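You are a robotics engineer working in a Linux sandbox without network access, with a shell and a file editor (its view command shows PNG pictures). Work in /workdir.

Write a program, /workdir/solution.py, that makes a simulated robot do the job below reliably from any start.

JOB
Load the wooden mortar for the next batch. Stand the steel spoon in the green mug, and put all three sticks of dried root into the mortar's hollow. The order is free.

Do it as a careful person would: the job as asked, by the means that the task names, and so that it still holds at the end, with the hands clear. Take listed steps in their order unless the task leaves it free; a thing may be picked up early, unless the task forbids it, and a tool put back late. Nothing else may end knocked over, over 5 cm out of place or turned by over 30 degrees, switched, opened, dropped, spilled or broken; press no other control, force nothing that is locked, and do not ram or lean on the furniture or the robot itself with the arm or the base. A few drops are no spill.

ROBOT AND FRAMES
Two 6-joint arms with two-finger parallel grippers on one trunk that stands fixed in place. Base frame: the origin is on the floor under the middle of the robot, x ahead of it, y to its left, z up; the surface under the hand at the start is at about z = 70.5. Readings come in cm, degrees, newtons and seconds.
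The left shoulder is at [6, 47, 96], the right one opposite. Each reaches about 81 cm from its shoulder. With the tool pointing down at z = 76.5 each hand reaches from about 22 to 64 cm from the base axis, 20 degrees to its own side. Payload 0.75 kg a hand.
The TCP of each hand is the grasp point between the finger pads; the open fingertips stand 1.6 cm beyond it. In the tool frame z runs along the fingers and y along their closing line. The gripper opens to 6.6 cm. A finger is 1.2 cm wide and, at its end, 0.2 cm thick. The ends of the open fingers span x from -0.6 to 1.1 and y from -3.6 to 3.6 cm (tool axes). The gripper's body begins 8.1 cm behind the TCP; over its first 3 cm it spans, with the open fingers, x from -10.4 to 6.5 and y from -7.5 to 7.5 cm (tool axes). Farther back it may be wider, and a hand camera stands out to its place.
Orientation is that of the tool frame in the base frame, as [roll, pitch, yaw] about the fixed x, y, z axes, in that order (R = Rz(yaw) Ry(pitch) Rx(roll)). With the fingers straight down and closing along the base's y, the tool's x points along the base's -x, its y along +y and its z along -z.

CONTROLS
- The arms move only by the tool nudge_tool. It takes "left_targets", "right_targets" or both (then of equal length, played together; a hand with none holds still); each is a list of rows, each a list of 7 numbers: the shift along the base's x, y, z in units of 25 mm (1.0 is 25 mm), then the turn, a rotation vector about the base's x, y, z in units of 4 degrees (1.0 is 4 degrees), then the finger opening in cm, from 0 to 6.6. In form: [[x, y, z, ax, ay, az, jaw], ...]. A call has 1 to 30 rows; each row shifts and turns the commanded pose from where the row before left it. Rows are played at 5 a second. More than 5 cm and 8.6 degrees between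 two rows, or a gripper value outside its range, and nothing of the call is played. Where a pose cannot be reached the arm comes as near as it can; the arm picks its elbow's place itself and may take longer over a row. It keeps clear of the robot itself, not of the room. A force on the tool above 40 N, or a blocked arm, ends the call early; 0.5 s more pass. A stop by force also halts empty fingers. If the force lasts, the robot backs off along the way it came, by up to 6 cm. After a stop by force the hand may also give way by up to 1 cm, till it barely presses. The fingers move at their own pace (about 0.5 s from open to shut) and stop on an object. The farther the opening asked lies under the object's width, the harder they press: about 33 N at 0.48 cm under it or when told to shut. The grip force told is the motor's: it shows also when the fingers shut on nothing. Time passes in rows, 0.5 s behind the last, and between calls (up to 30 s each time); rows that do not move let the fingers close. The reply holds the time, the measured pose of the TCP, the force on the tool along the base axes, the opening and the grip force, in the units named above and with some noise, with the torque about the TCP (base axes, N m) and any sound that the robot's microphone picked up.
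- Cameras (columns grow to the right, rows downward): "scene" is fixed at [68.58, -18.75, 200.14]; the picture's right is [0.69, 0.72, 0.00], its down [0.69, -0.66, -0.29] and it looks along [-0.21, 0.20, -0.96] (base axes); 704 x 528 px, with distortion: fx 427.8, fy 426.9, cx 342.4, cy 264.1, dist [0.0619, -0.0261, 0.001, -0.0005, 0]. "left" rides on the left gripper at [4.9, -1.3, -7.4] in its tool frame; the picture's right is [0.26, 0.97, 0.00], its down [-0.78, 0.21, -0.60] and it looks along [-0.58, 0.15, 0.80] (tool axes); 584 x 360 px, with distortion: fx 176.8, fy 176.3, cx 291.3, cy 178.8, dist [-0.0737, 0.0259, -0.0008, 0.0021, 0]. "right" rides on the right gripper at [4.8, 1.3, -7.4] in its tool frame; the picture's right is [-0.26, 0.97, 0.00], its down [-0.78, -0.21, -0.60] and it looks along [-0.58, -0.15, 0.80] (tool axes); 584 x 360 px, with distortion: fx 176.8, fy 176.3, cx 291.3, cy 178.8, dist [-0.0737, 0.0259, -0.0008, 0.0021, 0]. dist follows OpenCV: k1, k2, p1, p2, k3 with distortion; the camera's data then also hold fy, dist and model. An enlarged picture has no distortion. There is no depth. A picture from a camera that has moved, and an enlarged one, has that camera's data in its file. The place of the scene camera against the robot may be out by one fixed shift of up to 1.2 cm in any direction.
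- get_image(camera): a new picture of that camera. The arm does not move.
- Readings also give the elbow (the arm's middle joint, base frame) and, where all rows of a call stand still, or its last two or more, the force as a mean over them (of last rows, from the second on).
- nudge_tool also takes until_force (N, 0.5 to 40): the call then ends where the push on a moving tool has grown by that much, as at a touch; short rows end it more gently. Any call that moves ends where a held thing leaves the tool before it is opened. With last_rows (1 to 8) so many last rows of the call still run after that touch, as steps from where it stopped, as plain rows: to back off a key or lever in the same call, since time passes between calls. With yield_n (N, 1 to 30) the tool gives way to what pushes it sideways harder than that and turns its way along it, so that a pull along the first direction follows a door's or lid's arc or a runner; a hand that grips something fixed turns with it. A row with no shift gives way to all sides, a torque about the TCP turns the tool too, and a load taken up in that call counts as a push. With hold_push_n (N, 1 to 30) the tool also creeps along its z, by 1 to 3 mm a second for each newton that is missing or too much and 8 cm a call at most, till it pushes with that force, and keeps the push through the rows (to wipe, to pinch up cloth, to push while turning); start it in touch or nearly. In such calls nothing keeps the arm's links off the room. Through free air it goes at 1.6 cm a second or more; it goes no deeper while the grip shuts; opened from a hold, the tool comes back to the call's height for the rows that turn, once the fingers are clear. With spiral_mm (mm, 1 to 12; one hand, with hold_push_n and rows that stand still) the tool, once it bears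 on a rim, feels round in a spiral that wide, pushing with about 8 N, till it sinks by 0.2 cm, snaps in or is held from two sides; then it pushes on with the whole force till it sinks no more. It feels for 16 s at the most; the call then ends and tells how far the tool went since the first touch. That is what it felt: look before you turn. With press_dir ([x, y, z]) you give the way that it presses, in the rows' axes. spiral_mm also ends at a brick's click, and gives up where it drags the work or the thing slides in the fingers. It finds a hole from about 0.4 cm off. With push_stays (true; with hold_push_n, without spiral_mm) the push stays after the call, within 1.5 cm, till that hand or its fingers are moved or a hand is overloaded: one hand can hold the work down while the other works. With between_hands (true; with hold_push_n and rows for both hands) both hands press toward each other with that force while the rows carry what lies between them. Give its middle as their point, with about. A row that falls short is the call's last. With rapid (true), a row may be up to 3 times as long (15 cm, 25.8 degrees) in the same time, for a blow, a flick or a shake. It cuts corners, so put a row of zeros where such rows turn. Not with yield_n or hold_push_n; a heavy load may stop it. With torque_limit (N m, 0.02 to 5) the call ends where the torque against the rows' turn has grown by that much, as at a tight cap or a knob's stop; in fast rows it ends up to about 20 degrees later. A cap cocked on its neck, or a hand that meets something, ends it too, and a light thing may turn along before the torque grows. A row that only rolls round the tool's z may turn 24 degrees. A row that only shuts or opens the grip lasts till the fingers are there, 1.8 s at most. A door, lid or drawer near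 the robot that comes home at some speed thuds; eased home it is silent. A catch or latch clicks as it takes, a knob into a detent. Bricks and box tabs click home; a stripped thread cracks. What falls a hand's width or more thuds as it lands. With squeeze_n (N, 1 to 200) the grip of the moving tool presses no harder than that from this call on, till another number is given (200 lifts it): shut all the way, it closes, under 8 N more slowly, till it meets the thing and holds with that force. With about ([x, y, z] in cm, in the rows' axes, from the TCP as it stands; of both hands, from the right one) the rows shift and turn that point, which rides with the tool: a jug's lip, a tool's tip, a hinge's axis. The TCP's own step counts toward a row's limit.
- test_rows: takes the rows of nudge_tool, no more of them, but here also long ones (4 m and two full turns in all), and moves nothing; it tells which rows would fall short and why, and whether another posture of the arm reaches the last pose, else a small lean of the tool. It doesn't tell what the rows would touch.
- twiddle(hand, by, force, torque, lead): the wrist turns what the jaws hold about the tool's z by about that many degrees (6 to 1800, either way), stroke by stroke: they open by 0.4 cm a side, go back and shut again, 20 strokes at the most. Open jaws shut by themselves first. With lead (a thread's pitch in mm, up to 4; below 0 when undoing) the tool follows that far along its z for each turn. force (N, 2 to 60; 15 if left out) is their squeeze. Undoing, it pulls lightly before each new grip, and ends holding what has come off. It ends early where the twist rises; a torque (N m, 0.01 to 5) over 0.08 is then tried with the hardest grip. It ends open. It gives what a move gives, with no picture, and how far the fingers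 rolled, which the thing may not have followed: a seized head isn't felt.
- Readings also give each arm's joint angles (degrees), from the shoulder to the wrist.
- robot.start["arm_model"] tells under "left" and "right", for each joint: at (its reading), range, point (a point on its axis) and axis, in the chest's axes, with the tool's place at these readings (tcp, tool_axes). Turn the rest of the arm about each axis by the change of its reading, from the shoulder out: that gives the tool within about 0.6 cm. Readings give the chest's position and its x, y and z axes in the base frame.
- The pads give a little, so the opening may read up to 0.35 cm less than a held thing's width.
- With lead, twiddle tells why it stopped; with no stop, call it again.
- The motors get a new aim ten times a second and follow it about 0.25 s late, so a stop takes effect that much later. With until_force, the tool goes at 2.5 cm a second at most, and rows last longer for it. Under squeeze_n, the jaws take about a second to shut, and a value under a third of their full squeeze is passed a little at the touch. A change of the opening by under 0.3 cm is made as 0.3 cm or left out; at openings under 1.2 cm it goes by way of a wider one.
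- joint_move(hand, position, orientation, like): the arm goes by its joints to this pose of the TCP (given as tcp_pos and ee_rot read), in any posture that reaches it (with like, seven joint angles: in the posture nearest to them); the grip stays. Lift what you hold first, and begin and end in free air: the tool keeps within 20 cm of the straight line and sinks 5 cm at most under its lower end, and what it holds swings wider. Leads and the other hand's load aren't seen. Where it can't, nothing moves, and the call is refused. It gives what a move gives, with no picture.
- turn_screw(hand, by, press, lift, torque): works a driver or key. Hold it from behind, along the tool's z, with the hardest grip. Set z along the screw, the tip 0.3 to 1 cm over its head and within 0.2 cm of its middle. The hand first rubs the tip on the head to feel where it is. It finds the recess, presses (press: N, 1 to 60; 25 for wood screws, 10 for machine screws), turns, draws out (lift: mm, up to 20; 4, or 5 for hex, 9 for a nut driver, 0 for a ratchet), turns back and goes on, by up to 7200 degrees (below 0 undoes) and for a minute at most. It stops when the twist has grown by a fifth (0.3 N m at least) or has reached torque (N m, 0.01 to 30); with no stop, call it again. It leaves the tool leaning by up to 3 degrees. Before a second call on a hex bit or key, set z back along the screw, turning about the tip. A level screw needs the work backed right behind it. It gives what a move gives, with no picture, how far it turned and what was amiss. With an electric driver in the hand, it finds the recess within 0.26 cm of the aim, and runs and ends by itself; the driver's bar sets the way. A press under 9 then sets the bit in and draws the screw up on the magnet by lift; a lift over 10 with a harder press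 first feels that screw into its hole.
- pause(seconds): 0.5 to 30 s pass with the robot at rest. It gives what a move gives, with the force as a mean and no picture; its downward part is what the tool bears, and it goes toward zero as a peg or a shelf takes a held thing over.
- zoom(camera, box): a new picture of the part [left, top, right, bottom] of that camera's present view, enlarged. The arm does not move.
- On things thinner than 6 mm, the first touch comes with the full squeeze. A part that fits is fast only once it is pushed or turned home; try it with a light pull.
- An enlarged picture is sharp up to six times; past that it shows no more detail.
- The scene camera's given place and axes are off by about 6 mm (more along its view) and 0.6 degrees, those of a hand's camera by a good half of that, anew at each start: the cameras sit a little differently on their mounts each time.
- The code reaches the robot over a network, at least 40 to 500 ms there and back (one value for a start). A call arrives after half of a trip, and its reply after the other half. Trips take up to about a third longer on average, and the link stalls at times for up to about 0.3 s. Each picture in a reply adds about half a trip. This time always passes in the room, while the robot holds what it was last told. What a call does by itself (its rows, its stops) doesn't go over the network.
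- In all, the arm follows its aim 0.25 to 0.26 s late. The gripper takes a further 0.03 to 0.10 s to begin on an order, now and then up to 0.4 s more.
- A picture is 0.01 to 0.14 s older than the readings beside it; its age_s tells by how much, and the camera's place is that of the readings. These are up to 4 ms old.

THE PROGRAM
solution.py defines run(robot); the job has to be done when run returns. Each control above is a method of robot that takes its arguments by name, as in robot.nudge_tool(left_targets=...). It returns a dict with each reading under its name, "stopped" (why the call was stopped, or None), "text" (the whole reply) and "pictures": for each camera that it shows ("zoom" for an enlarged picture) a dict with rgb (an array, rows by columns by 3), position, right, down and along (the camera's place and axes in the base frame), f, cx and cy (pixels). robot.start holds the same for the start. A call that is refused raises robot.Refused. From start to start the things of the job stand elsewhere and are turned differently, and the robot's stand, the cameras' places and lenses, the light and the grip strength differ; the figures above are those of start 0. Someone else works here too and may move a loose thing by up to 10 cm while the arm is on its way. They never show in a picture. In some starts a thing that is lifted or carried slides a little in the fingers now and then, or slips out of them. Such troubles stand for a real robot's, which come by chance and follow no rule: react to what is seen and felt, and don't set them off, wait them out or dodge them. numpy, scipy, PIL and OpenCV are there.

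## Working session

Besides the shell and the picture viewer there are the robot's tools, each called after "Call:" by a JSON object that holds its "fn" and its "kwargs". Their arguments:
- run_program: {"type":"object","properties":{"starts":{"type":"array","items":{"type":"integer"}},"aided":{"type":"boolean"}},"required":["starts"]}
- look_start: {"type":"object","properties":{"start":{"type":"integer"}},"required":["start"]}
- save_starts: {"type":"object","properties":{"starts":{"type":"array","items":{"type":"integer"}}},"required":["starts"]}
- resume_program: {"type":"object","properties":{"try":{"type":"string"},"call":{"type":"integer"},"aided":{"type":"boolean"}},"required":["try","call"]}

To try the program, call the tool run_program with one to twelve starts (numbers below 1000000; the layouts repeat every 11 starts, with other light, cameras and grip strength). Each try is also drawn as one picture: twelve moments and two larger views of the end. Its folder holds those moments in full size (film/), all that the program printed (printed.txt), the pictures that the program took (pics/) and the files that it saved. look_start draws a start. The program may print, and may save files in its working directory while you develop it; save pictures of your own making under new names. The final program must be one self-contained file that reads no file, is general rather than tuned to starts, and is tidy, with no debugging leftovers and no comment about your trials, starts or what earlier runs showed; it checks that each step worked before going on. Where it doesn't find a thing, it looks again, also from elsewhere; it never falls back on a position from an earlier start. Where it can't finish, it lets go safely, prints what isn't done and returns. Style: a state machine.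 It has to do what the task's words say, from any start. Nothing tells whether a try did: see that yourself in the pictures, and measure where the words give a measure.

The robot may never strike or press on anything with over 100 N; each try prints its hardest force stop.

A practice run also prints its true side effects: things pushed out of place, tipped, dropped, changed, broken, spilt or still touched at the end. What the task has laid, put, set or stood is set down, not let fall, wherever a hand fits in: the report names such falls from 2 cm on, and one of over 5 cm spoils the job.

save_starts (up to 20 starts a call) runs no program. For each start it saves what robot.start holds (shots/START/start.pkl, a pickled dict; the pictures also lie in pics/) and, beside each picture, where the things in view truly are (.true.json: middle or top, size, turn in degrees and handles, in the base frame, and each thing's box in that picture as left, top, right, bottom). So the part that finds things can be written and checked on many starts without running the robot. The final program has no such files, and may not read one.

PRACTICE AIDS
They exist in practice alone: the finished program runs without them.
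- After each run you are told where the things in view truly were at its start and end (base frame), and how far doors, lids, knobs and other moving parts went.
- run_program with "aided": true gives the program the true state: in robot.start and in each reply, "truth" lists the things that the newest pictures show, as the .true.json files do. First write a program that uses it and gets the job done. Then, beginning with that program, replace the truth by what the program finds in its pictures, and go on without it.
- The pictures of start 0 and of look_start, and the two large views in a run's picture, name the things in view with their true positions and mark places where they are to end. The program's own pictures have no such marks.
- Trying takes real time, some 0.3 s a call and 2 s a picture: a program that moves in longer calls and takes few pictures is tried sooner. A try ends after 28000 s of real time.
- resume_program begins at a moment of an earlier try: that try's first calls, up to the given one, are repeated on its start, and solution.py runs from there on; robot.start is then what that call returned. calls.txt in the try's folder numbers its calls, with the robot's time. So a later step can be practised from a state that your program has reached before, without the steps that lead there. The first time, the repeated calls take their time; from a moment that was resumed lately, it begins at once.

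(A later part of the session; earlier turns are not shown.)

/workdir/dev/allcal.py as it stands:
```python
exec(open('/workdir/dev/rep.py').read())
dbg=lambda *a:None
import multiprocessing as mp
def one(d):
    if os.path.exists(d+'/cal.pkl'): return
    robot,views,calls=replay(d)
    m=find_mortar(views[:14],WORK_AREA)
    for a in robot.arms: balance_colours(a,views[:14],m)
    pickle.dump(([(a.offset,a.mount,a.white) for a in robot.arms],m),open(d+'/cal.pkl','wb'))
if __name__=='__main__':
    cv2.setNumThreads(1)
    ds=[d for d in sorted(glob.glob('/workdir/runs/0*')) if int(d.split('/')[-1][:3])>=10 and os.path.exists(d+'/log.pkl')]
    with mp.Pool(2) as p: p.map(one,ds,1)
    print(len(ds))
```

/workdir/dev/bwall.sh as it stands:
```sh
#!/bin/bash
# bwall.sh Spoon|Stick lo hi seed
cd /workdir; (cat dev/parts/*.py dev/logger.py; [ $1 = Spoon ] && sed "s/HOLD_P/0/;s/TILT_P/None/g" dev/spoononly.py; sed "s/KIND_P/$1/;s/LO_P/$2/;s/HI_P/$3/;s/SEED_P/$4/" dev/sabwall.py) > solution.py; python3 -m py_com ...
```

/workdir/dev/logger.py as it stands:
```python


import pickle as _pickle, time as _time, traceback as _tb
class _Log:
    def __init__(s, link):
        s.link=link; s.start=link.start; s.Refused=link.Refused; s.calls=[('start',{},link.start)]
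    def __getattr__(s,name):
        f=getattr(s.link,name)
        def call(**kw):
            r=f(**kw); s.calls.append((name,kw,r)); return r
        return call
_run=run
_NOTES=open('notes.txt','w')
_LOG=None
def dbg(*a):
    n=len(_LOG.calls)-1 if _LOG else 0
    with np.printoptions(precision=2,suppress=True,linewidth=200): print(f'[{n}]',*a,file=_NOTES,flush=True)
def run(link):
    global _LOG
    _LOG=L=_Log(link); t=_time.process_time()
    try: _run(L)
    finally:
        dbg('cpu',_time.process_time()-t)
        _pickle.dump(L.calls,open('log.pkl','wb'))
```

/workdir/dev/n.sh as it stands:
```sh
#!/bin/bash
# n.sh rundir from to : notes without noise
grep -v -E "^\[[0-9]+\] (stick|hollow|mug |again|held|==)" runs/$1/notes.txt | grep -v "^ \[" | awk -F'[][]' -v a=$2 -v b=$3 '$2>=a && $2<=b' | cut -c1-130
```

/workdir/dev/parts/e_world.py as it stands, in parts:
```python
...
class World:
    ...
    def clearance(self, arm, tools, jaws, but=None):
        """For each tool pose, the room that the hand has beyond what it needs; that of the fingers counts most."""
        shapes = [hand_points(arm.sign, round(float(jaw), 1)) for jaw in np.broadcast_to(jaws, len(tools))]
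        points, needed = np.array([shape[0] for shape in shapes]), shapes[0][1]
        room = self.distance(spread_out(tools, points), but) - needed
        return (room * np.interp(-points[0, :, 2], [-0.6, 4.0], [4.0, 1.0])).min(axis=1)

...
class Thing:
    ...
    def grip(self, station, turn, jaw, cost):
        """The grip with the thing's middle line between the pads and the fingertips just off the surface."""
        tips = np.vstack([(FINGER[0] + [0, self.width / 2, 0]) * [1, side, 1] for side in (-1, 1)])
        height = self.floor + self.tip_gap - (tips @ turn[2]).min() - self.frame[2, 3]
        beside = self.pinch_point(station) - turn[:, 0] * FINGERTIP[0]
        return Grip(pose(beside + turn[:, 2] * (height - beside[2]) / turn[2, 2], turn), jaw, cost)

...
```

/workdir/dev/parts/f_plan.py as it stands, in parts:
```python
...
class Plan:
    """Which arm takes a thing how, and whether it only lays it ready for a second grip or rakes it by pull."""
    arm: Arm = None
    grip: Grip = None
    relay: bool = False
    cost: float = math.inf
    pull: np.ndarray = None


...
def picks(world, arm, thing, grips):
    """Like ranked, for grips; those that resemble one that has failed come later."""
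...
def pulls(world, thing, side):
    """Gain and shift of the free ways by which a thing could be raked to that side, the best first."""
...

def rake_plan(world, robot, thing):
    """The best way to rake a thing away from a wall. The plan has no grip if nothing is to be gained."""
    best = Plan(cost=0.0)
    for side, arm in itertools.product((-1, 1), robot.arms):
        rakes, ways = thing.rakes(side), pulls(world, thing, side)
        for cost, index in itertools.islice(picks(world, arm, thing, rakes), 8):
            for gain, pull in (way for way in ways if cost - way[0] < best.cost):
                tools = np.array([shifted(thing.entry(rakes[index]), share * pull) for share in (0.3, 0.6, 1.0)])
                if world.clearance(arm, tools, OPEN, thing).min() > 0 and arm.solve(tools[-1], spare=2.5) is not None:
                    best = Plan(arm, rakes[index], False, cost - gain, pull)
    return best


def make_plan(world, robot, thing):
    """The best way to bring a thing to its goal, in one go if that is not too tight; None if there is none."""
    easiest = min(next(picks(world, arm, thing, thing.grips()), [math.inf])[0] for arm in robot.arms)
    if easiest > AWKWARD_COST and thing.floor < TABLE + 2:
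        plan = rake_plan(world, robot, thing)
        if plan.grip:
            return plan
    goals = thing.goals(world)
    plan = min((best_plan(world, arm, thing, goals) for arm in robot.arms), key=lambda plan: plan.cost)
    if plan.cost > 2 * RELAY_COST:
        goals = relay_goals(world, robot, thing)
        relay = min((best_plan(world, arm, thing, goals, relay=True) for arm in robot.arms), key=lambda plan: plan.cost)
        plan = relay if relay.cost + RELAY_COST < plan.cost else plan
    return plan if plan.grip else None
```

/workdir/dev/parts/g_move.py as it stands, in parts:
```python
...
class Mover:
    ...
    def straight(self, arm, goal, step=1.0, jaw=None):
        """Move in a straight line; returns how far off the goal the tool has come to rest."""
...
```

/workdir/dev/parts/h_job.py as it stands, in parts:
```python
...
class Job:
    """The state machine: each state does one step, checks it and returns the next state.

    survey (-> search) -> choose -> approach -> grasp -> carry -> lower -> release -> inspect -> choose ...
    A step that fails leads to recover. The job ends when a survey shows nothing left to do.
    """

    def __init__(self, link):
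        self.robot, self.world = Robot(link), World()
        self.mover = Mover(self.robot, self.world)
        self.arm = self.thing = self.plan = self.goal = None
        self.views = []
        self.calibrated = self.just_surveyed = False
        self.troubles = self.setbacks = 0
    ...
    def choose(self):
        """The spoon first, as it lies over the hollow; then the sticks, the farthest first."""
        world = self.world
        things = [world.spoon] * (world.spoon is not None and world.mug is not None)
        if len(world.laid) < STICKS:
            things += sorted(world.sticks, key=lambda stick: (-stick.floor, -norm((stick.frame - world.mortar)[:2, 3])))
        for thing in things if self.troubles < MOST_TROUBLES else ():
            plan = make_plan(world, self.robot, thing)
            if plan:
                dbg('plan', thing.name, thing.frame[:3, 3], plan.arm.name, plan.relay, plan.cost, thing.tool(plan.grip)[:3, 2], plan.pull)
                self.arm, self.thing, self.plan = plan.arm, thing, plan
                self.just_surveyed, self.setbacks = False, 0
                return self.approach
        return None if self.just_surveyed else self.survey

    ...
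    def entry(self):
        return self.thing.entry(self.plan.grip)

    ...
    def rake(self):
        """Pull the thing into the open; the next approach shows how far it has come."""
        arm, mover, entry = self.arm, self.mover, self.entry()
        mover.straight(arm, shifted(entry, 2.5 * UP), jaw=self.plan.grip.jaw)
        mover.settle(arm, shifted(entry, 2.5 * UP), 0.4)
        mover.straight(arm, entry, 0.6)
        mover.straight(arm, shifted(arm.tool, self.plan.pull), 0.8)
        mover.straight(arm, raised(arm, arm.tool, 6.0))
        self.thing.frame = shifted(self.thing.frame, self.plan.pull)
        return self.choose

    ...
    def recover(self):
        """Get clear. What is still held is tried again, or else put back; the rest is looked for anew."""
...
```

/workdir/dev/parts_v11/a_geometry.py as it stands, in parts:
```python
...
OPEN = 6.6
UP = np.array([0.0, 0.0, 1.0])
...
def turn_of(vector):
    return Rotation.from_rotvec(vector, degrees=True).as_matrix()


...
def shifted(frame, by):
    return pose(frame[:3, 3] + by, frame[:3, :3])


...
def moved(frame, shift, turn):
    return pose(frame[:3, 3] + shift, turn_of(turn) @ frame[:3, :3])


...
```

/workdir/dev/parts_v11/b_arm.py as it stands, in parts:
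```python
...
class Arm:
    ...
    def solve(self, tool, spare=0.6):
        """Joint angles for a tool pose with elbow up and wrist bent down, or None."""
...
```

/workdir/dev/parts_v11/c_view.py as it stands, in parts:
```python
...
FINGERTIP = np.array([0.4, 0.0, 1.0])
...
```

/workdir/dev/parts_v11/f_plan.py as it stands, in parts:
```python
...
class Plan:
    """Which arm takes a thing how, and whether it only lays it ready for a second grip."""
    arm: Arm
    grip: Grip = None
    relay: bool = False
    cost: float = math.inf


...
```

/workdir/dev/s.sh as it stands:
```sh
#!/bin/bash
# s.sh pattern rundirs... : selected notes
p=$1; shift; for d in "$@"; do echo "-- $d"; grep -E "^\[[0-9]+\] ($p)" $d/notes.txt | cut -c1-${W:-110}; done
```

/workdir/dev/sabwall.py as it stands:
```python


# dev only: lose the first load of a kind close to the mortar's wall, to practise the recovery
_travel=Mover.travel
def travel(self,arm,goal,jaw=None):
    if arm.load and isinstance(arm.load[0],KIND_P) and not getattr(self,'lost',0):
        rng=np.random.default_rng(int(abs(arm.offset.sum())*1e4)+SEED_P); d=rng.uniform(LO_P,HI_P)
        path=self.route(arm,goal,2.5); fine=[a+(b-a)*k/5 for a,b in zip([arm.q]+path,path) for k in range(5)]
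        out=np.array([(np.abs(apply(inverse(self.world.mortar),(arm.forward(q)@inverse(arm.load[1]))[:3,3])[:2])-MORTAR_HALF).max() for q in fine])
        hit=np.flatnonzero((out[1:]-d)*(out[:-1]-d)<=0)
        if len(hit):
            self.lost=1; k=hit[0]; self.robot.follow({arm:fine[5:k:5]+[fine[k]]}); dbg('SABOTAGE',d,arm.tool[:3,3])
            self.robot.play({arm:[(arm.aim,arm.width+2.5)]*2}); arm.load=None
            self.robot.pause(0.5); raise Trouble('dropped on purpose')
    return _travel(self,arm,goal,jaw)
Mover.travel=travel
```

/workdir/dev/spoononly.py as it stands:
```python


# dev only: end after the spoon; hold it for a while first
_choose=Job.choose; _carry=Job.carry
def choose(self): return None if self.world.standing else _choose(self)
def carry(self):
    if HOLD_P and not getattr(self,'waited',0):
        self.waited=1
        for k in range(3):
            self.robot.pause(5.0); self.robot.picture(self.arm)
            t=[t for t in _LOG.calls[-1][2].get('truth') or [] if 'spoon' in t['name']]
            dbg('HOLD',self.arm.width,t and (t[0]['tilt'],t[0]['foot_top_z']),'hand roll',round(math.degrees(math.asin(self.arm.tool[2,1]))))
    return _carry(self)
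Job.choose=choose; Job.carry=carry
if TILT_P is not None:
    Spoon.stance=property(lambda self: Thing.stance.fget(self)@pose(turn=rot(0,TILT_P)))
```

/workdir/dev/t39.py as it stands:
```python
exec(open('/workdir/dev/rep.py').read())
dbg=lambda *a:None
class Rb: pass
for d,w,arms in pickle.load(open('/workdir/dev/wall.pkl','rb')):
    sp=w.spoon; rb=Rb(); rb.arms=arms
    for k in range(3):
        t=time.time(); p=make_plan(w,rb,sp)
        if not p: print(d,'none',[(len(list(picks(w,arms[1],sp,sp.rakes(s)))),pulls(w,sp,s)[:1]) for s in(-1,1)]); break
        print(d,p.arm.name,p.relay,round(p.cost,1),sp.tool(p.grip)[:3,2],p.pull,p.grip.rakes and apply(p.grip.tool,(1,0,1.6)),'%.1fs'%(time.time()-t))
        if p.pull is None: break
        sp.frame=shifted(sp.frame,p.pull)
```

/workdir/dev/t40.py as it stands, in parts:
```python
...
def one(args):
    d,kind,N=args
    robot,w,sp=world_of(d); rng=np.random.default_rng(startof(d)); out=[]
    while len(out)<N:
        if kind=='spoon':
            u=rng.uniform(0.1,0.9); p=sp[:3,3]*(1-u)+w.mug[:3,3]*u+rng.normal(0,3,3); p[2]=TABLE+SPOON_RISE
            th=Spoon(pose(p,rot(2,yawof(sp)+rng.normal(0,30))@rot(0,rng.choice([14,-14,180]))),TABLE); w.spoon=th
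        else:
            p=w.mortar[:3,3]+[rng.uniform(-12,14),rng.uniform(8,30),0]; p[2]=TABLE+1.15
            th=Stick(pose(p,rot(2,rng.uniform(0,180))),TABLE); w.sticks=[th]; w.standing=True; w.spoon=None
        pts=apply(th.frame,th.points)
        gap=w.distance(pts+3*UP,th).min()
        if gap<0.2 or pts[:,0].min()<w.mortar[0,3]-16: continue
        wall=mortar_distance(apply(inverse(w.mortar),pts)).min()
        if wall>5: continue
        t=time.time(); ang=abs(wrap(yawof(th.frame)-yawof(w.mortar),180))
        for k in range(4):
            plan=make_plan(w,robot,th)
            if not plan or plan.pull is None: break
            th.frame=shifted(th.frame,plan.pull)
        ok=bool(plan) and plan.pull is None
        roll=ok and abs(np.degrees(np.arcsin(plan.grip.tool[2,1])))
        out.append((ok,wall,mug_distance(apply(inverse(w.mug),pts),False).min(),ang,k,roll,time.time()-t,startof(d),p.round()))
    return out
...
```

```bash
cd /workdir && export OMP_NUM_THREADS=1; for p in p1 p2; do echo $p; sed "s#^class Rb#exec(open('/tmp/$p.py').read())\nclass Rb#" dev/t39.py > /tmp/t.py; python3 /tmp/t.py | cut -c1-110; done
```

```text
p1
022_start76 right False -5.2 [-0.49  0.42 -0.77] [ 5.31 -4.57  0.  ] [-2.  -0.9 -0.1] 0.2s
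022_start76 right False 4.2 [-0.02 -0.23 -0.97] None False 1.0s
022_start79 right False -4.2 [-0.05  0.64 -0.77] [ 0.56 -6.98  0.  ] [ 2.   -0.45  0.15] 0.2s
022_start79 right False 1.4 [-0.39  0.12 -0.91] None False 0.2s
022_start80 none [(0, []), (0, [])]
022_start81 right False -2.3 [-0.09  0.49 -0.87] [ 4.48 -5.37  0.  ] [-4.  -0.9 -0.1] 0.2s
022_start81 right False 2.5 [ 0.04  0.12 -0.99] None False 0.2s
022_start82 none [(2, [(np.float64(1.3063762202245341), array([-1.94, -2.29,  0.  ]))]), (2, [])]
022_start84 right False -1.5 [-0.18  0.47 -0.87] [ 3.89 -3.14  0.  ] [-4.  -0.9 -0.1] 0.2s
022_start84 right False 2.5 [-0.58 -0.07 -0.81] None False 0.2s
022_start85 right False 3.6 [ 0.31  0.23 -0.92] None False 0.9s
021_start78 right False -1.1 [-0.29  0.18 -0.94] [ 3.47 -3.6   0.  ] [ 2.  -0.9 -0.1] 0.2s
021_start78 right False 2.9 [ 0.01 -0.01 -1.  ] None False 0.3s
020_start79 right False -4.5 [ 0.01  0.64 -0.77] [-0.11 -7.    0.  ] [ 0.   -0.45  0.15] 0.2s
020_start79 right False 0.9 [-0.2   0.24 -0.95] None False 0.2s
023_start81 right False -3.5 [-0.23  0.6  -0.77] [ 2.46 -6.55  0.  ] [-2.   -1.    1.24] 0.2s
023_start81 right False 3.3 [-0.18  0.16 -0.97] None False 0.7s
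p2
022_start76 right False -5.3 [-0.31  0.56 -0.77] [ 5.31 -4.57  0.  ] [ 2.  -0.9 -0.1] 0.4s
022_start76 right False 4.2 [-0.02 -0.23 -0.97] None False 1.1s
022_start79 right False -4.2 [-0.05  0.64 -0.77] [ 0.56 -6.98  0.  ] [ 2.   -0.45  0.15] 0.4s
022_start79 right False 1.4 [-0.39  0.12 -0.91] None False 0.2s
022_start80 none [(0, []), (0, [])]
022_start81 right False -2.3 [-0.09  0.49 -0.87] [ 4.48 -5.37  0.  ] [-4.  -0.9 -0.1] 0.3s
022_start81 right False 2.5 [ 0.04  0.12 -0.99] None False 0.2s
022_start82 none [(4, [(np.float64(1.3063762202245341), array([-1.94, -2.29,  0.  ]))]), (5, [])]
022_start84 right False -1.5 [-0.18  0.47 -0.87] [ 3.89 -3.14  0.  ] [-4.  -0.9 -0.1] 0.4s
022_start84 right False 2.5 [-0.58 -0.07 -0.81] None False 0.2s
022_start85 right False 3.6 [ 0.31  0.23 -0.92] None False 0.9s
021_start78 right False -1.6 [-0.31  0.39 -0.87] [ 4.28 -2.58  0.  ] [ 0.  -0.9 -0.1] 0.3s
021_start78 right False 3.1 [ 0.01 -0.01 -1.  ] None False 0.3s
020_start79 right False -4.5 [ 0.01  0.64 -0.77] [-0.11 -7.    0.  ] [ 0.   -0.45  0.15] 0.3s
020_start79 right False 0.9 [-0.2   0.24 -0.95] None False 0.2s
023_start81 right False -3.5 [-0.23  0.6  -0.77] [ 2.46 -6.55  0.  ] [-2.   -1.    1.24] 0.3s
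023_start81 right False 3.3 [-0.18  0.16 -0.97] None False 0.8s
```

```bash
cd /workdir && python3 - <<'EOF'
import re
p='dev/parts/f_plan.py'; s=open(p).read()
old=s[s.index('def rake_plan'):s.index('def make_plan')]
new='''def rake_plan(world, robot, thing):
    """The best way to rake a thing away from a wall. The plan has no grip if nothing is to be gained."""
    best = Plan(cost=0.0)
    for side, arm in itertools.product((-1, 1), robot.arms):
        rakes, ways = thing.rakes(side), pulls(world, thing, side)
        for cost, index in itertools.islice(picks(world, arm, thing, rakes), 8):
            start = thing.entry(rakes[index])
            for (gain, pull), righting in itertools.product(ways, (0.0, 0.5, 1.0)):
                total, turn = cost + 0.5 * righting - gain, righting * np.degrees(np.cross(UP, start[:3, 2]))
                if total < best.cost:
                    shift = pull + (np.eye(3) - turn_of(turn)) @ start[:3, :3] @ FINGERTIP
                    tools = np.array([moved(start, share * shift, share * turn) for share in (0.3, 0.6, 1.0)])
                    if arm.solve(tools[-1], spare=2.5) is not None and world.clearance(arm, tools, OPEN, thing).min() > 0:
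                        best = Plan(arm, rakes[index], False, total, (shift, turn))
    return best


'''
s=s.replace(old,new)
s=s.replace('''    """Which arm takes a thing how, and whether it only lays it ready for a second grip or rakes it by pull."""''','''    """Which arm takes a thing how, and whether it only lays it ready for a second grip."""''')
s=s.replace("    pull: np.ndarray = None\n","    stroke: tuple = None  # shift and turn of the hand, if it rakes\n")
open(p,'w').write(s)
p='dev/parts/h_job.py'; s=open(p).read()
s=s.replace("mover.straight(arm, shifted(arm.tool, self.plan.pull), 0.8)","mover.straight(arm, moved(arm.tool, *self.plan.stroke), 0.8)")
s=s.replace("shifted(self.thing.frame, self.plan.pull)","shifted(self.thing.frame, self.plan.stroke[0] * [1, 1, 0])")
s=s.replace("[:3, 2], plan.pull)","[:3, 2], plan.stroke)")
s=s.replace('''    survey (-> search) -> choose -> approach -> grasp -> carry -> lower -> release -> inspect -> choose ...
    A step that fails leads to recover. The job ends when a survey shows nothing left to do.
''','''    survey -> choose -> approach -> hover -> grasp -> carry -> lower -> release -> inspect -> choose ...
    Side ways: search (a thing is not found), rake (it lies against a wall), lay_down (it hangs askew),
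    and recover or put_back (a step has failed). The job ends when a survey shows nothing left to do.
''')
open(p,'w').write(s)
for p in('dev/t39.py','dev/t40.py'):
    s=open(p).read()
    s=s.replace('p.pull is None','p.stroke is None').replace('plan.pull is None','plan.stroke is None').replace('p.pull,p.grip','p.stroke,p.grip').replace('sp.frame,p.pull','sp.frame,p.stroke[0]*[1,1,0]').replace('th.frame,plan.pull','th.frame,plan.stroke[0]*[1,1,0]')
    open(p,'w').write(s)
EOF
grep -n "pull" dev/parts/h_job.py; OMP_NUM_THREADS=1 python3 dev/t39.py | tail -2; dev/bwall.sh Spoon 1.0 5.0 2
```

```text
023_start81 right False -3.5 [-0.23  0.6  -0.77] (array([ 2.29, -6.09,  0.47]), array([-34.48, -12.94,   0.  ])) [-2.   -1.    1.24] 0.2s
023_start81 right False 3.4 [ 0.07  0.   -1.  ] None False 0.8s
1731 solution.py
```

Call:
{"fn": "run_program", "kwargs": {"starts": [75,76,77,78,79,81,83,84], "aided": true}}

```text
start 75: the program ran to its end; ended at 347 s after 196 calls; force stops 0; side effects: spoon on the floor; picture: runs/024_start75/film.png
truly, at the start (base frame, cm): steel spoon middle [34.6, -19.0, 83.8], turned -173.0 degrees; mug middle [37.6, -43.2, 75.2], turned -93.0 degrees; phone stand middle [76.9, 64.0, 89.5], turned 70.0 degrees; stick of dried root middle [39.1, 27.8, 71.6], turned 36.0 degrees; wooden mortar middle [43.0, -8.6, 76.7], turned -173.0 degrees; stick of dried root middle [47.1, 19.0, 71.7], turned -90.0 degrees; stick of dried root middle [48.9, 34.9, 71.6], turned -86.0 degrees
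truly, at the end (base frame, cm): mug middle [37.6, -43.2, 75.2], turned -93.0 degrees; phone stand middle [76.9, 64.0, 89.5], turned 70.0 degrees; stick of dried root middle [42.9, -7.1, 77.9], turned 111.0 degrees; wooden mortar middle [43.0, -8.6, 76.7], turned -173.0 degrees; stick of dried root middle [40.2, -10.7, 78.0], turned -51.0 degrees; stick of dried root middle [42.7, -8.5, 75.9], turned -126.0 degrees; blue pail middle [68.3, 40.3, 80.4], turned -90.0 degrees
truly, parts that move: bristles of the flat brush turns from -45 (shut) to 45 (open) degrees: 1.3 at the start, 1.3 to 1.3 on the way, 1.3 at the end; upper pole of the phone stand slides from 0 (shut) to 200 (open) mm: -0 at the start, -0 to -0 on the way, -0 at the end; tilting head of the phone stand turns from -40 (shut) to 60 (open) degrees: 0 at the start, 0 to 0 on the way, 0 at the end; sprung jaw of the phone stand slides from 0 (shut) to 25 (open) mm: -0 at the start, -0 to -0 on the way, -0 at the end
carry: dropped on purpose
Not done: the spoon does not stand in the mug

start 76: the program ran to its end; ended at 145 s after 91 calls; force stops 0; side effects: none; picture: runs/024_start76/film.png
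truly, at the start (base frame, cm): steel spoon middle [44.2, -14.2, 83.8], turned -88.0 degrees; mug middle [34.3, -44.0, 75.2], turned -65.0 degrees; phone stand middle [88.2, 56.9, 89.5], turned -143.0 degrees; stick of dried root middle [30.0, 23.2, 71.6], turned 63.0 degrees; wooden mortar middle [34.5, -5.1, 76.7], turned -88.0 degrees; stick of dried root middle [44.2, 25.0, 71.7], turned -75.0 degrees; stick of dried root middle [38.6, 33.3, 71.6], turned 1.0 degrees
truly, at the end (base frame, cm): steel spoon middle [34.6, -44.9, 78.8], turned 111.0 degrees; mug middle [34.3, -44.0, 75.2], turned -65.0 degrees; phone stand middle [88.2, 56.9, 89.5], turned -143.0 degrees; stick of dried root middle [30.0, 23.2, 71.6], turned 63.0 degrees; wooden mortar middle [34.5, -5.1, 76.7], turned -88.0 degrees; stick of dried root middle [44.2, 25.0, 71.7], turned -75.0 degrees; stick of dried root middle [38.6, 33.3, 71.6], turned 1.0 degrees; flat brush middle [58.5, -42.5, 71.3], turned -62.0 degrees; blue pail middle [63.3, 45.3, 80.4], turned -90.0 degrees; bristles of the flat brush middle [64.0, -53.0, 71.3], turned to 1.3 degrees (shut -45.0, open 45.0)
truly, parts that move: bristles of the flat brush turns from -45 (shut) to 45 (open) degrees: 1.3 at the start, 1.3 to 1.3 on the way, 1.3 at the end
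carry: dropped on purpose
Not done: only 0 of the sticks are in the hollow

start 77: the program ran to its end; ended at 120 s after 78 calls; force stops 0; side effects: none; picture: runs/024_start77/film.png
truly, at the start (base frame, cm): steel spoon middle [42.7, -24.2, 83.8], turned -102.0 degrees; mug middle [40.3, -49.7, 75.2], turned -86.0 degrees; phone stand middle [77.0, 61.4, 89.5], turned 22.0 degrees; stick of dried root middle [28.7, 18.5, 71.6], turned -77.0 degrees; wooden mortar middle [35.5, -13.0, 76.7], turned -102.0 degrees; stick of dried root middle [42.0, 19.0, 71.7], turned -90.0 degrees; stick of dried root middle [38.3, 44.4, 71.6], turned -150.0 degrees
truly, at the end (base frame, cm): steel spoon middle [40.3, -50.6, 78.8], turned 87.0 degrees; mug middle [40.3, -49.7, 75.2], turned -86.0 degrees; phone stand middle [77.0, 61.4, 89.5], turned 22.0 degrees; stick of dried root middle [28.7, 18.5, 71.6], turned -77.0 degrees; wooden mortar middle [35.5, -13.0, 76.7], turned -102.0 degrees; stick of dried root middle [42.0, 19.0, 71.7], turned -90.0 degrees; stick of dried root middle [38.3, 44.4, 71.6], turned -150.0 degrees; flat brush middle [58.5, -47.5, 71.3], turned -62.0 degrees; bristles of the flat brush middle [64.0, -58.0, 71.3], turned to 1.3 degrees (shut -45.0, open 45.0); blue pail middle [63.3, 40.3, 80.4], turned -90.0 degrees; lilac basin middle [80.5, -38.5, 75.6], turned -90.0 degrees
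truly, parts that move: bristles of the flat brush turns from -45 (shut) to 45 (open) degrees: 1.3 at the start, 1.3 to 1.3 on the way, 1.3 at the end; upper pole of the phone stand slides from 0 (shut) to 200 (open) mm: -0 at the start, -0 to -0 on the way, -0 at the end
carry: dropped on purpose
Not done: only 0 of the sticks are in the hollow

start 78: the program ran to its end; ended at 125 s after 83 calls; force stops 0; side effects: none; picture: runs/024_start78/film.png
truly, at the start (base frame, cm): steel spoon middle [43.3, -22.1, 83.8], turned -133.0 degrees; mug middle [38.7, -42.8, 75.2], turned -103.0 degrees; phone stand middle [83.9, 78.5, 89.5], turned -5.0 degrees; stick of dried root middle [37.6, 25.9, 71.6], turned 129.0 degrees; wooden mortar middle [42.9, -8.7, 76.7], turned -133.0 degrees; stick of dried root middle [47.3, 28.2, 71.7], turned 61.0 degrees; stick of dried root middle [39.3, 36.9, 71.6], turned -179.0 degrees
truly, at the end (base frame, cm): steel spoon middle [40.0, -38.5, 78.7], turned -110.0 degrees; mug middle [38.7, -42.8, 75.2], turned -103.0 degrees; phone stand middle [83.9, 78.5, 89.5], turned -5.0 degrees; stick of dried root middle [37.6, 25.9, 71.6], turned 129.0 degrees; wooden mortar middle [42.9, -8.7, 76.7], turned -133.0 degrees; stick of dried root middle [47.3, 28.2, 71.7], turned 61.0 degrees; stick of dried root middle [39.3, 36.9, 71.6], turned -179.0 degrees; flat brush middle [63.5, -42.5, 71.3], turned -62.0 degrees; blue pail middle [68.3, 45.3, 80.4], turned -90.0 degrees; bristles of the flat brush middle [69.0, -53.0, 71.3], turned to 1.3 degrees (shut -45.0, open 45.0)
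truly, parts that move: bristles of the flat brush turns from -45 (shut) to 45 (open) degrees: 1.3 at the start, 1.3 to 1.3 on the way, 1.3 at the end
carry: dropped on purpose
Not done: only 0 of the sticks are in the hollow

start 79: the program ran to its end; ended at 176 s after 98 calls; force stops 0; side effects: none; picture: runs/024_start79/film.png
truly, at the start (base frame, cm): steel spoon middle [33.5, -1.2, 83.8], turned 179.0 degrees; mug middle [41.6, -32.3, 75.2], turned 52.0 degrees; phone stand middle [78.2, 72.7, 89.5], turned -19.0 degrees; stick of dried root middle [32.5, 36.8, 71.6], turned 175.0 degrees; wooden mortar middle [43.1, 8.1, 76.7], turned 179.0 degrees; stick of dried root middle [35.8, 25.3, 71.7], turned -168.0 degrees; stick of dried root middle [44.0, 47.2, 71.6], turned 86.0 degrees; blue pail middle [63.3, 45.3, 80.4], turned -90.0 degrees
truly, at the end (base frame, cm): steel spoon middle [38.8, -31.3, 80.0], turned -60.0 degrees; mug middle [41.6, -32.3, 75.2], turned 52.0 degrees; phone stand middle [78.2, 72.7, 89.5], turned -19.0 degrees; stick of dried root middle [32.5, 36.8, 71.6], turned 175.0 degrees; wooden mortar middle [43.1, 8.1, 76.7], turned 179.0 degrees; stick of dried root middle [35.8, 25.3, 71.7], turned -168.0 degrees; stick of dried root middle [44.0, 47.2, 71.6], turned 86.0 degrees; flat brush middle [58.5, -42.5, 71.3], turned -62.0 degrees; blue pail middle [63.3, 45.3, 80.4], turned -90.0 degrees; bristles of the flat brush middle [64.0, -53.0, 71.3], turned to 1.3 degrees (shut -45.0, open 45.0)
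truly, parts that move: bristles of the flat brush turns from -45 (shut) to 45 (open) degrees: 1.3 at the start, 1.3 to 1.3 on the way, 1.3 at the end
carry: dropped on purpose
Not done: only 0 of the sticks are in the hollow

start 81: the program ran to its end; ended at 415 s after 228 calls; force stops 0; side effects: spoon was dropped, not set down; picture: runs/024_start81/film.png
truly, at the start (base frame, cm): steel spoon middle [51.3, -16.4, 83.8], turned -80.0 degrees; mug middle [46.6, -43.5, 75.2], turned 62.0 degrees; phone stand middle [81.0, 73.0, 89.5], turned -10.0 degrees; stick of dried root middle [38.8, 26.5, 71.6], turned 29.0 degrees; wooden mortar middle [40.4, -8.6, 76.7], turned -80.0 degrees; stick of dried root middle [47.0, 24.0, 71.7], turned -90.0 degrees; stick of dried root middle [43.3, 42.1, 71.6], turned 104.0 degrees
truly, at the end (base frame, cm): steel spoon middle [46.4, -27.6, 71.5], turned -167.0 degrees; mug middle [46.6, -43.5, 75.2], turned 62.0 degrees; phone stand middle [81.0, 73.0, 89.5], turned -10.0 degrees; stick of dried root middle [42.0, -9.4, 77.9], turned -134.0 degrees; wooden mortar middle [40.4, -8.6, 76.7], turned -80.0 degrees; stick of dried root middle [38.0, -7.2, 78.0], turned -123.0 degrees; stick of dried root middle [40.6, -8.3, 75.9], turned 117.0 degrees; blue pail middle [68.3, 45.3, 80.4], turned -90.0 degrees; white dosing cup middle [73.2, 41.4, 74.1], turned -90.0 degrees
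truly, parts that move: bristles of the flat brush turns from -45 (shut) to 45 (open) degrees: 1.3 at the start, 1.3 to 1.3 on the way, 1.3 at the end
carry: dropped on purpose
carry: stopped in row 6 (left hand): the held thing left the tool; the commanded pose is now the measured one
lower: the left arm finds no free way
Not done: the spoon does not stand in the mug

start 83: the program ran to its end; ended at 392 s after 198 calls; force stops 0; side effects: none; picture: runs/024_start83/film.png
truly, at the start (base frame, cm): steel spoon middle [53.7, -18.8, 83.8], turned -85.0 degrees; mug middle [45.0, -37.6, 75.2], turned 7.0 degrees; phone stand middle [95.2, 63.9, 89.5], turned 139.0 degrees; stick of dried root middle [36.6, 14.0, 71.6], turned -10.0 degrees; wooden mortar middle [43.6, -10.1, 76.7], turned -85.0 degrees; stick of dried root middle [47.0, 14.0, 71.7], turned -90.0 degrees; stick of dried root middle [35.7, 33.7, 71.6], turned 78.0 degrees
truly, at the end (base frame, cm): steel spoon middle [44.5, -32.2, 71.4], turned -13.0 degrees; mug middle [45.0, -37.6, 75.2], turned 7.0 degrees; phone stand middle [95.2, 63.9, 89.5], turned 139.0 degrees; stick of dried root middle [41.0, -8.1, 77.0], turned -128.0 degrees; wooden mortar middle [43.6, -10.1, 76.7], turned -85.0 degrees; stick of dried root middle [44.8, -12.2, 76.6], turned -133.0 degrees; stick of dried root middle [43.0, -9.7, 76.0], turned 50.0 degrees; blue pail middle [68.3, 35.3, 80.4], turned -90.0 degrees; white dosing cup middle [73.2, 31.4, 74.1], turned -90.0 degrees
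truly, parts that move: bristles of the flat brush turns from -45 (shut) to 45 (open) degrees: 1.3 at the start, 1.3 to 1.3 on the way, 1.3 at the end; right leg of the small tripod turns from 0 (shut) to 40 (open) degrees: -0 at the start, -0 to -0 on the way, -0 at the end
carry: dropped on purpose
Not done: the spoon does not stand in the mug

start 84: the program ran to its end; ended at 129 s after 83 calls; force stops 0; side effects: none; picture: runs/024_start84/film.png
truly, at the start (base frame, cm): steel spoon middle [38.9, -20.9, 83.8], turned -159.0 degrees; mug middle [46.2, -43.8, 75.2], turned -22.0 degrees; phone stand middle [88.8, 55.1, 89.5], turned -83.0 degrees; stick of dried root middle [35.0, 21.5, 71.6], turned 136.0 degrees; wooden mortar middle [44.5, -8.8, 76.7], turned -159.0 degrees; stick of dried root middle [47.9, 21.4, 71.7], turned 122.0 degrees; stick of dried root middle [40.2, 37.7, 71.6], turned 102.0 degrees
truly, at the end (base frame, cm): steel spoon middle [46.1, -40.9, 78.8], turned -121.0 degrees; mug middle [46.2, -43.8, 75.2], turned -22.0 degrees; phone stand middle [88.8, 55.1, 89.5], turned -83.0 degrees; stick of dried root middle [35.0, 21.5, 71.6], turned 136.0 degrees; wooden mortar middle [44.5, -8.8, 76.7], turned -159.0 degrees; stick of dried root middle [47.9, 21.4, 71.7], turned 122.0 degrees; stick of dried root middle [40.2, 37.7, 71.6], turned 102.0 degrees; flat brush middle [63.5, -47.5, 71.3], turned -62.0 degrees; bristles of the flat brush middle [69.0, -58.0, 71.3], turned to 1.3 degrees (shut -45.0, open 45.0); blue pail middle [68.3, 40.3, 80.4], turned -90.0 degrees
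truly, parts that move: bristles of the flat brush turns from -45 (shut) to 45 (open) degrees: 1.3 at the start, 1.3 to 1.3 on the way, 1.3 at the end
carry: dropped on purpose
Not done: only 0 of the sticks are in the hollow
```

```bash
cd /workdir && W=135 dev/s.sh "plan spoon|TROUBLE|SABO|width 0|== rake|== lay|== search" runs/024_start{75,76,79,81,83}; OMP_NUM_THREADS=1 python3 dev/allcal.py >/dev/null 2>&1; cat dev/slips.py | head -30
```

```text
-- runs/024_start75
[21] plan spoon [ 34.82 -18.79  83.95] right False 1.161904218358419 [-0.25  0.21 -0.94] None
[30] width 0.76 [7.  6.4 9.7] [ 0.09 -0.01  0.06]
[32] SABOTAGE 2.201731141163989 [ 37.64 -22.74  88.56]
[34] TROUBLE dropped on purpose
[60] == search
[181] == search
-- runs/024_start76
[21] plan spoon [ 44.45 -14.24  84.07] right False 1.0150409388720911 [ 0.26 -0.2  -0.95] None
[30] width 0.78 [-4.1 -4.3  9.6] [ 0.02 -0.1  -0.29]
[32] SABOTAGE 3.901822128625838 [ 47.99 -24.92  87.66]
[34] TROUBLE dropped on purpose
[60] plan spoon [ 46.85 -24.8   71.64] right False -5.1917083574644565 [-0.27  0.58 -0.77] (array([ 2.09, -4.54,  0.  ]), array([-0., -
[65] == rake
[69] plan spoon [ 48.73 -28.95  71.33] right False 1.7098032725043169 [-0.2  -0.31 -0.93] None
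[77] width 0.77 [-16.3  -7.7  11. ] [ 0.14  0.07 -0.16]
-- runs/024_start79
[21] plan spoon [33.68 -1.37 84.04] right False 1.8647907362404976 [-0.2  -0.11 -0.97] None
[30] width 0.74 [3.7 4.6 7.9] [ 0.09 -0.01 -0.23]
[32] SABOTAGE 4.838829447787903 [37.91 -6.87 87.66]
[34] TROUBLE dropped on purpose
[60] plan spoon [37.93 -5.9  71.4 ] right False -4.536568810442768 [ 0.    0.64 -0.77] (array([-0.05, -7.  ,  0.  ]), array([-0.,  0., 
[65] plan spoon [37.52 -5.48 71.36] right False -3.6805025991260387 [ 0.02  0.64 -0.77] (array([ 2.06, -8.76,  0.  ]), array([-0.,  0.,
[69] == rake
[73] plan spoon [ 39.61 -14.21  71.34] right False 0.48614531215916557 [-0.37  0.1  -0.92] None
[75] plan spoon [ 38.33 -15.03  71.4 ] right False 1.442830636368359 [ 0.13  0.14 -0.98] None
[84] width 0.67 [-11.6 -10.6   5.4] [-0.05 -0.01 -0.04]
-- runs/024_start81
[21] plan spoon [ 51.2  -16.21  84.18] right False 0.9001828555622041 [ 0.26 -0.16 -0.95] None
[30] width 0.79 [ 5.9  7.4 12.3] [-0.14 -0.17 -0.56]
[32] SABOTAGE 4.561609544456384 [ 45.25 -29.21  89.04]
[34] TROUBLE dropped on purpose
[73] TROUBLE stopped in row 6 (left hand): the held thing left the tool; the commanded pose is now the measured one
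[132] TROUBLE the left arm finds no free way
-- runs/024_start83
[21] plan spoon [ 53.69 -19.51  84.12] right False 0.8687598387836482 [ 0.24 -0.18 -0.95] None
[30] width 0.75 [ 5.2  5.4 11.7] [ 0.   -0.09 -0.4 ]
[32] SABOTAGE 3.0185735428736797 [ 47.94 -28.9   90.7 ]
[34] TROUBLE dropped on purpose
import pickle,glob,numpy as np
np.set_printoptions(precision=1,suppress=True,linewidth=200)
for d in sorted(glob.glob('runs/0[0-9][0-9]_*')):
    if int(d[5:8])<8: continue
    try: c=pickle.load(open(d+'/log.pkl','rb'))
    except Exception as e: continue
    for n,(name,kw,r) in enumerate(c):
        if r.get('stopped') and 'left the tool' in str(r['stopped']):
            a='left' if 'left hand' in r['stopped'] else 'right'
            rows=kw[a+'_targets']
            if rows[0][6]>0: continue
            # find the shut call
            k=n
            while not (c[k][0]=='nudge_tool' and c[k][1].get(a+'_targets') and c[k][1][a+'_targets'][0][6]>0): k-=1
            ks=[i for i in range(k+1,n+1) if c[i][0]=='nudge_tool']
            if len(ks)<2: continue
            print(d,n,a,'t since shut %.1f'%(r['t']-c[ks[0]][2]['t']),'calls',len(ks)-1,'w',[c[i][2][a+'_grip_width'] for i in ks],'from',np.array(c[ks[0]][2][a+'_tcp_pos']),'at',np.array(r[a+'_tcp_pos']),'grip',c[ks[0]][2][a+'_finger_force'])
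```

```bash
cd /workdir && python3 dev/slips.py | cut -c1-200; ls -d runs/0* | sed 's/_start.*//' | uniq -c | tr '\n' ' '; dev/n.sh 024_start81 120 142
```

```text
runs/009_start38 52 left t since shut 5.1 calls 2 w [3.0, 3.0, 0.0] from [46.4 26.2 72.4] at [46.5 26.1 85.7] grip 33.6
runs/009_start38 111 right t since shut 2.7 calls 2 w [2.97, 3.07, 0.0] from [ 27.  -20.1  84.8] at [ 27.  -20.   88.8] grip 33.2
runs/010_start34 54 left t since shut 5.5 calls 2 w [2.95, 2.95, 0.0] from [40.2 37.  72.8] at [36.4 29.  81.9] grip 26.6
runs/010_start34 132 left t since shut 7.1 calls 2 w [2.84, 2.83, 0.0] from [39.6 23.9 73. ] at [36.8 14.  84.3] grip 27.2
runs/011_start41 132 left t since shut 2.1 calls 1 w [2.69, 0.0] from [38.1 20.6 72.1] at [38.  20.8 75.7] grip 21.0
runs/011_start44 71 left t since shut 1.9 calls 1 w [3.02, 0.0] from [41.6 17.3 72.4] at [41.4 17.4 76. ] grip 26.6
runs/012_start48 115 right t since shut 1.9 calls 1 w [2.93, 0.0] from [30.2  1.9 85. ] at [30.3  2.  87.3] grip 22.8
runs/012_start50 71 right t since shut 2.3 calls 1 w [2.9, 0.0] from [34.4 -0.  84.8] at [34.6  0.2 88.5] grip 27.8
runs/013_start60 119 right t since shut 44.4 calls 15 w [0.7, 0.7, 0.14, 0.14, 0.14, 0.14, 0.14, 0.14, 0.14, 0.14, 0.14, 0.17, 0.14, 0.14, 0.14, 0.0] from [ 57.7 -48.1  72.3] at [ 50.4 -34.   90.7] gr
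runs/014_start67 53 left t since shut 2.1 calls 1 w [2.96, 0.0] from [40.2 37.  72.7] at [39.9 37.  76.5] grip 32.7
runs/017_start67 38 right t since shut 23.7 calls 2 w [0.78, 0.78, 0.0] from [ 44.4 -19.5  84.4] at [ 47.5 -30.7  88.6] grip 33.2
runs/018_start41 33 right t since shut 5.2 calls 2 w [0.77, 0.77, 0.0] from [48.2 -3.5 84.7] at [ 49.8 -19.5  89.4] grip 21.5
runs/018_start41 118 left t since shut 2.3 calls 1 w [3.02, 0.0] from [46.  25.3 72.1] at [45.9 25.5 75.4] grip 20.8
runs/019_start46 125 right t since shut 4.2 calls 2 w [0.78, 0.78, 0.0] from [31.8  7.  84.9] at [36.2 -8.6 90.3] grip 30.0
runs/019_start50 70 right t since shut 4.5 calls 2 w [0.73, 0.73, 0.0] from [ 52.8 -18.1  84.7] at [ 52.3 -34.8  87.5] grip 28.2
runs/020_start77 54 left t since shut 2.9 calls 2 w [2.92, 3.07, 0.0] from [39.3 45.  72.3] at [39.1 45.2 76.6] grip 33.2
runs/020_start78 92 left t since shut 8.8 calls 3 w [3.02, 3.02, 2.93, 0.0] from [46.9 28.  71.9] at [41.8 -6.1 83. ] grip 21.3
runs/020_start79 32 right t since shut 3.9 calls 2 w [0.74, 0.74, 0.0] from [35.9 -1.3 85. ] at [36.7 -5.7 88.1] grip 33.0
runs/020_start79 324 left t since shut 3.7 calls 2 w [2.63, 2.55, 0.0] from [36.8 26.1 73. ] at [36.8 26.1 84.2] grip 33.2
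runs/020_start79 390 left t since shut 1.7 calls 1 w [2.26, 0.0] from [38.4 23.3 73.5] at [38.4 23.4 75.3] grip 33.5
runs/021_start77 53 left t since shut 2.1 calls 1 w [2.92, 0.0] from [39.2 45.  72.3] at [39.1 45.  76.1] grip 32.8
runs/021_start78 32 right t since shut 4.3 calls 2 w [0.78, 0.78, 0.0] from [ 44.2 -19.5  84.6] at [ 43.7 -32.5  88.9] grip 20.9
runs/021_start78 65 left t since shut 2.1 calls 1 w [2.94, 0.0] from [40.4 36.9 72.8] at [40.2 37.  76.7] grip 20.5
runs/021_start78 101 left t since shut 3.6 calls 2 w [2.89, 3.0, 0.0] from [38.9 34.6 72.1] at [38.7 34.7 76. ] grip 21.1
runs/021_start80 32 right t since shut 2.3 calls 1 w [0.99, 0.0] from [46.6  2.6 84. ] at [46.3  2.9 87.2] grip 26.1
runs/022_start76 74 right t since shut 1.9 calls 1 w [0.34, 0.0] from [ 51.1 -20.6  72.1] at [ 51.5 -22.3  74.2] grip 22.0
runs/022_start78 31 right t since shut 2.4 calls 1 w [0.78, 0.0] from [ 44.3 -19.6  84.6] at [ 44.2 -19.6  88. ] grip 21.1
runs/022_start79 71 left t since shut 7.2 calls 2 w [3.07, 3.0, 0.0] from [44.4 49.  73. ] at [43.8 30.  88.8] grip 32.8
runs/022_start79 107 left t since shut 4.6 calls 2 w [2.66, 2.66, 0.0] from [31.4 37.1 72.4] at [33.2 34.1 79.7] grip 32.7
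runs/022_start80 107 left t since shut 2.1 calls 1 w [2.94, 0.0] from [44.1 27.8 72.7] at [43.9 28.  76.3] grip 26.2
runs/024_start81 73 left t since shut 3.7 calls 2 w [2.66, 2.66, 0.0] from [44.  38.7 72. ] at [43.9 35.6 76.6] grip 32.3
      1 runs/002       3 runs/003       2 runs/004       2 runs/005      12 runs/006       2 runs/007       6 runs/008       5 runs/009       4 runs/010       6 runs/011      12 runs/012       8 runs/013      10 runs/014       1 runs/015       1 runs/016       7 runs/017       6 runs/018      10 runs/019      11 runs/020       6 runs/021      11 runs/022       6 runs/023       8 runs/024 [120] travel left [-0.13  0.71 -2.05] [ 2.49 -0.08 -0.01] 6.59
[121] seen [-3. -3.  0.] [  0.   0. -60.]
[121] plan stick of root [38.6  26.8  71.65] left False 2.2001221511022138 [-0.21 -0.11 -0.97] None
[121] viewpoint 0.883360253505221 [44.75 26.87 86.88] [-0.21 -0.11 -0.97]
[122] travel left [ 0.15 -0.45  0.32] [-1.61 -1.01  0.88] 6.59
[123] seen [ 0.2 -0.2  0. ] [0. 0. 0.]
[124] travel left [ 0.31 -0.11 -0.14] [-0.07  0.01 -0.3 ] 6.59
[125] seen [-0.4 -0.2  0. ] [0. 0. 0.]
[126] straight left [ 0.02 -0.05  0.03] [ 0.22 -0.3  -0.04] F [-11.6   7.    5.5] 5.98
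[127] straight left [ 0.04  0.1  -0.01] [-0.15  0.19 -0.03] F [-10.2   6.8   6.4] 5.98
[128] width 2.84 [-1.3  2.6  7.6] [-0.07  0.14  0.05]
[129] straight left [ 0.07 -0.05  0.35] [-0.23 -0.45  0.12] F [ 10.3  -4.4 -10.3] 2.84
[129] goal 1.9777553273548667 [39.21 -6.84 78.5 ] [ 0.16 -0.17 -0.97]
[129] viewpoint 3.9932193392255697 [39.98  7.55 90.7 ] [ 0.26  0.01 -0.97]
[131] travel left [-0.5   0.14  0.14] [ 1.53  0.25 -0.3 ] 2.77
[132] site moved [-0.05 -0.07  0.  ]
[132] goal 1.9834339857699108 [39.16 -6.91 78.5 ] [ 0.16 -0.17 -0.97]
[132] TROUBLE the left arm finds no free way
[134] straight left [ 0.11 -0.03  0.44] [-0.73 -0.46  0.52] F [-2.   1.6 -8.5] 2.77
[134] goal 1.9834339857699108 [39.16 -6.91 78.5 ] [ 0.16 -0.17 -0.97]
[134] viewpoint 5.356730157374161 [36.48 10.97 92.89] [ 0.26  0.01 -0.97]
[135] travel left [-0.28  0.12 -0.49] [ 0.44  0.44 -0.08] 2.77
[136] site moved [ 0.23 -0.31  0.  ]
[136] goal 0.842939981175941 [31.86  1.59 84.83] [ 0.13  0.19 -0.97]
[137] travel left [ 0.16 -0.49  0.08] [-0.64  0.96 -0.28] 2.77
[138] straight left [ 0.14  0.14 -0.03] [ 0.23  0.09 -0.21] F [-11.5  23.4  -2.5] 2.77
[139] straight left [-0.26  0.02 -0.08] [ 0.28 -0.18 -0.08] F [ 1.6 -4.5  6. ] 2.77
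[140] straight left [-0.03 -0.02 -0.39] [0.09 0.46 0.09] F [ 0.2 -1.4  7.6] 2.77
[142] straight left [0.08 0.03 0.71] [-0.6  -0.19  0.23] F [-1.2  5.6 -6.8] 4.18
```

```bash
cd /workdir && dev/bwall.sh Stick 0.5 4.0 1
```

```text
1715 solution.py
```

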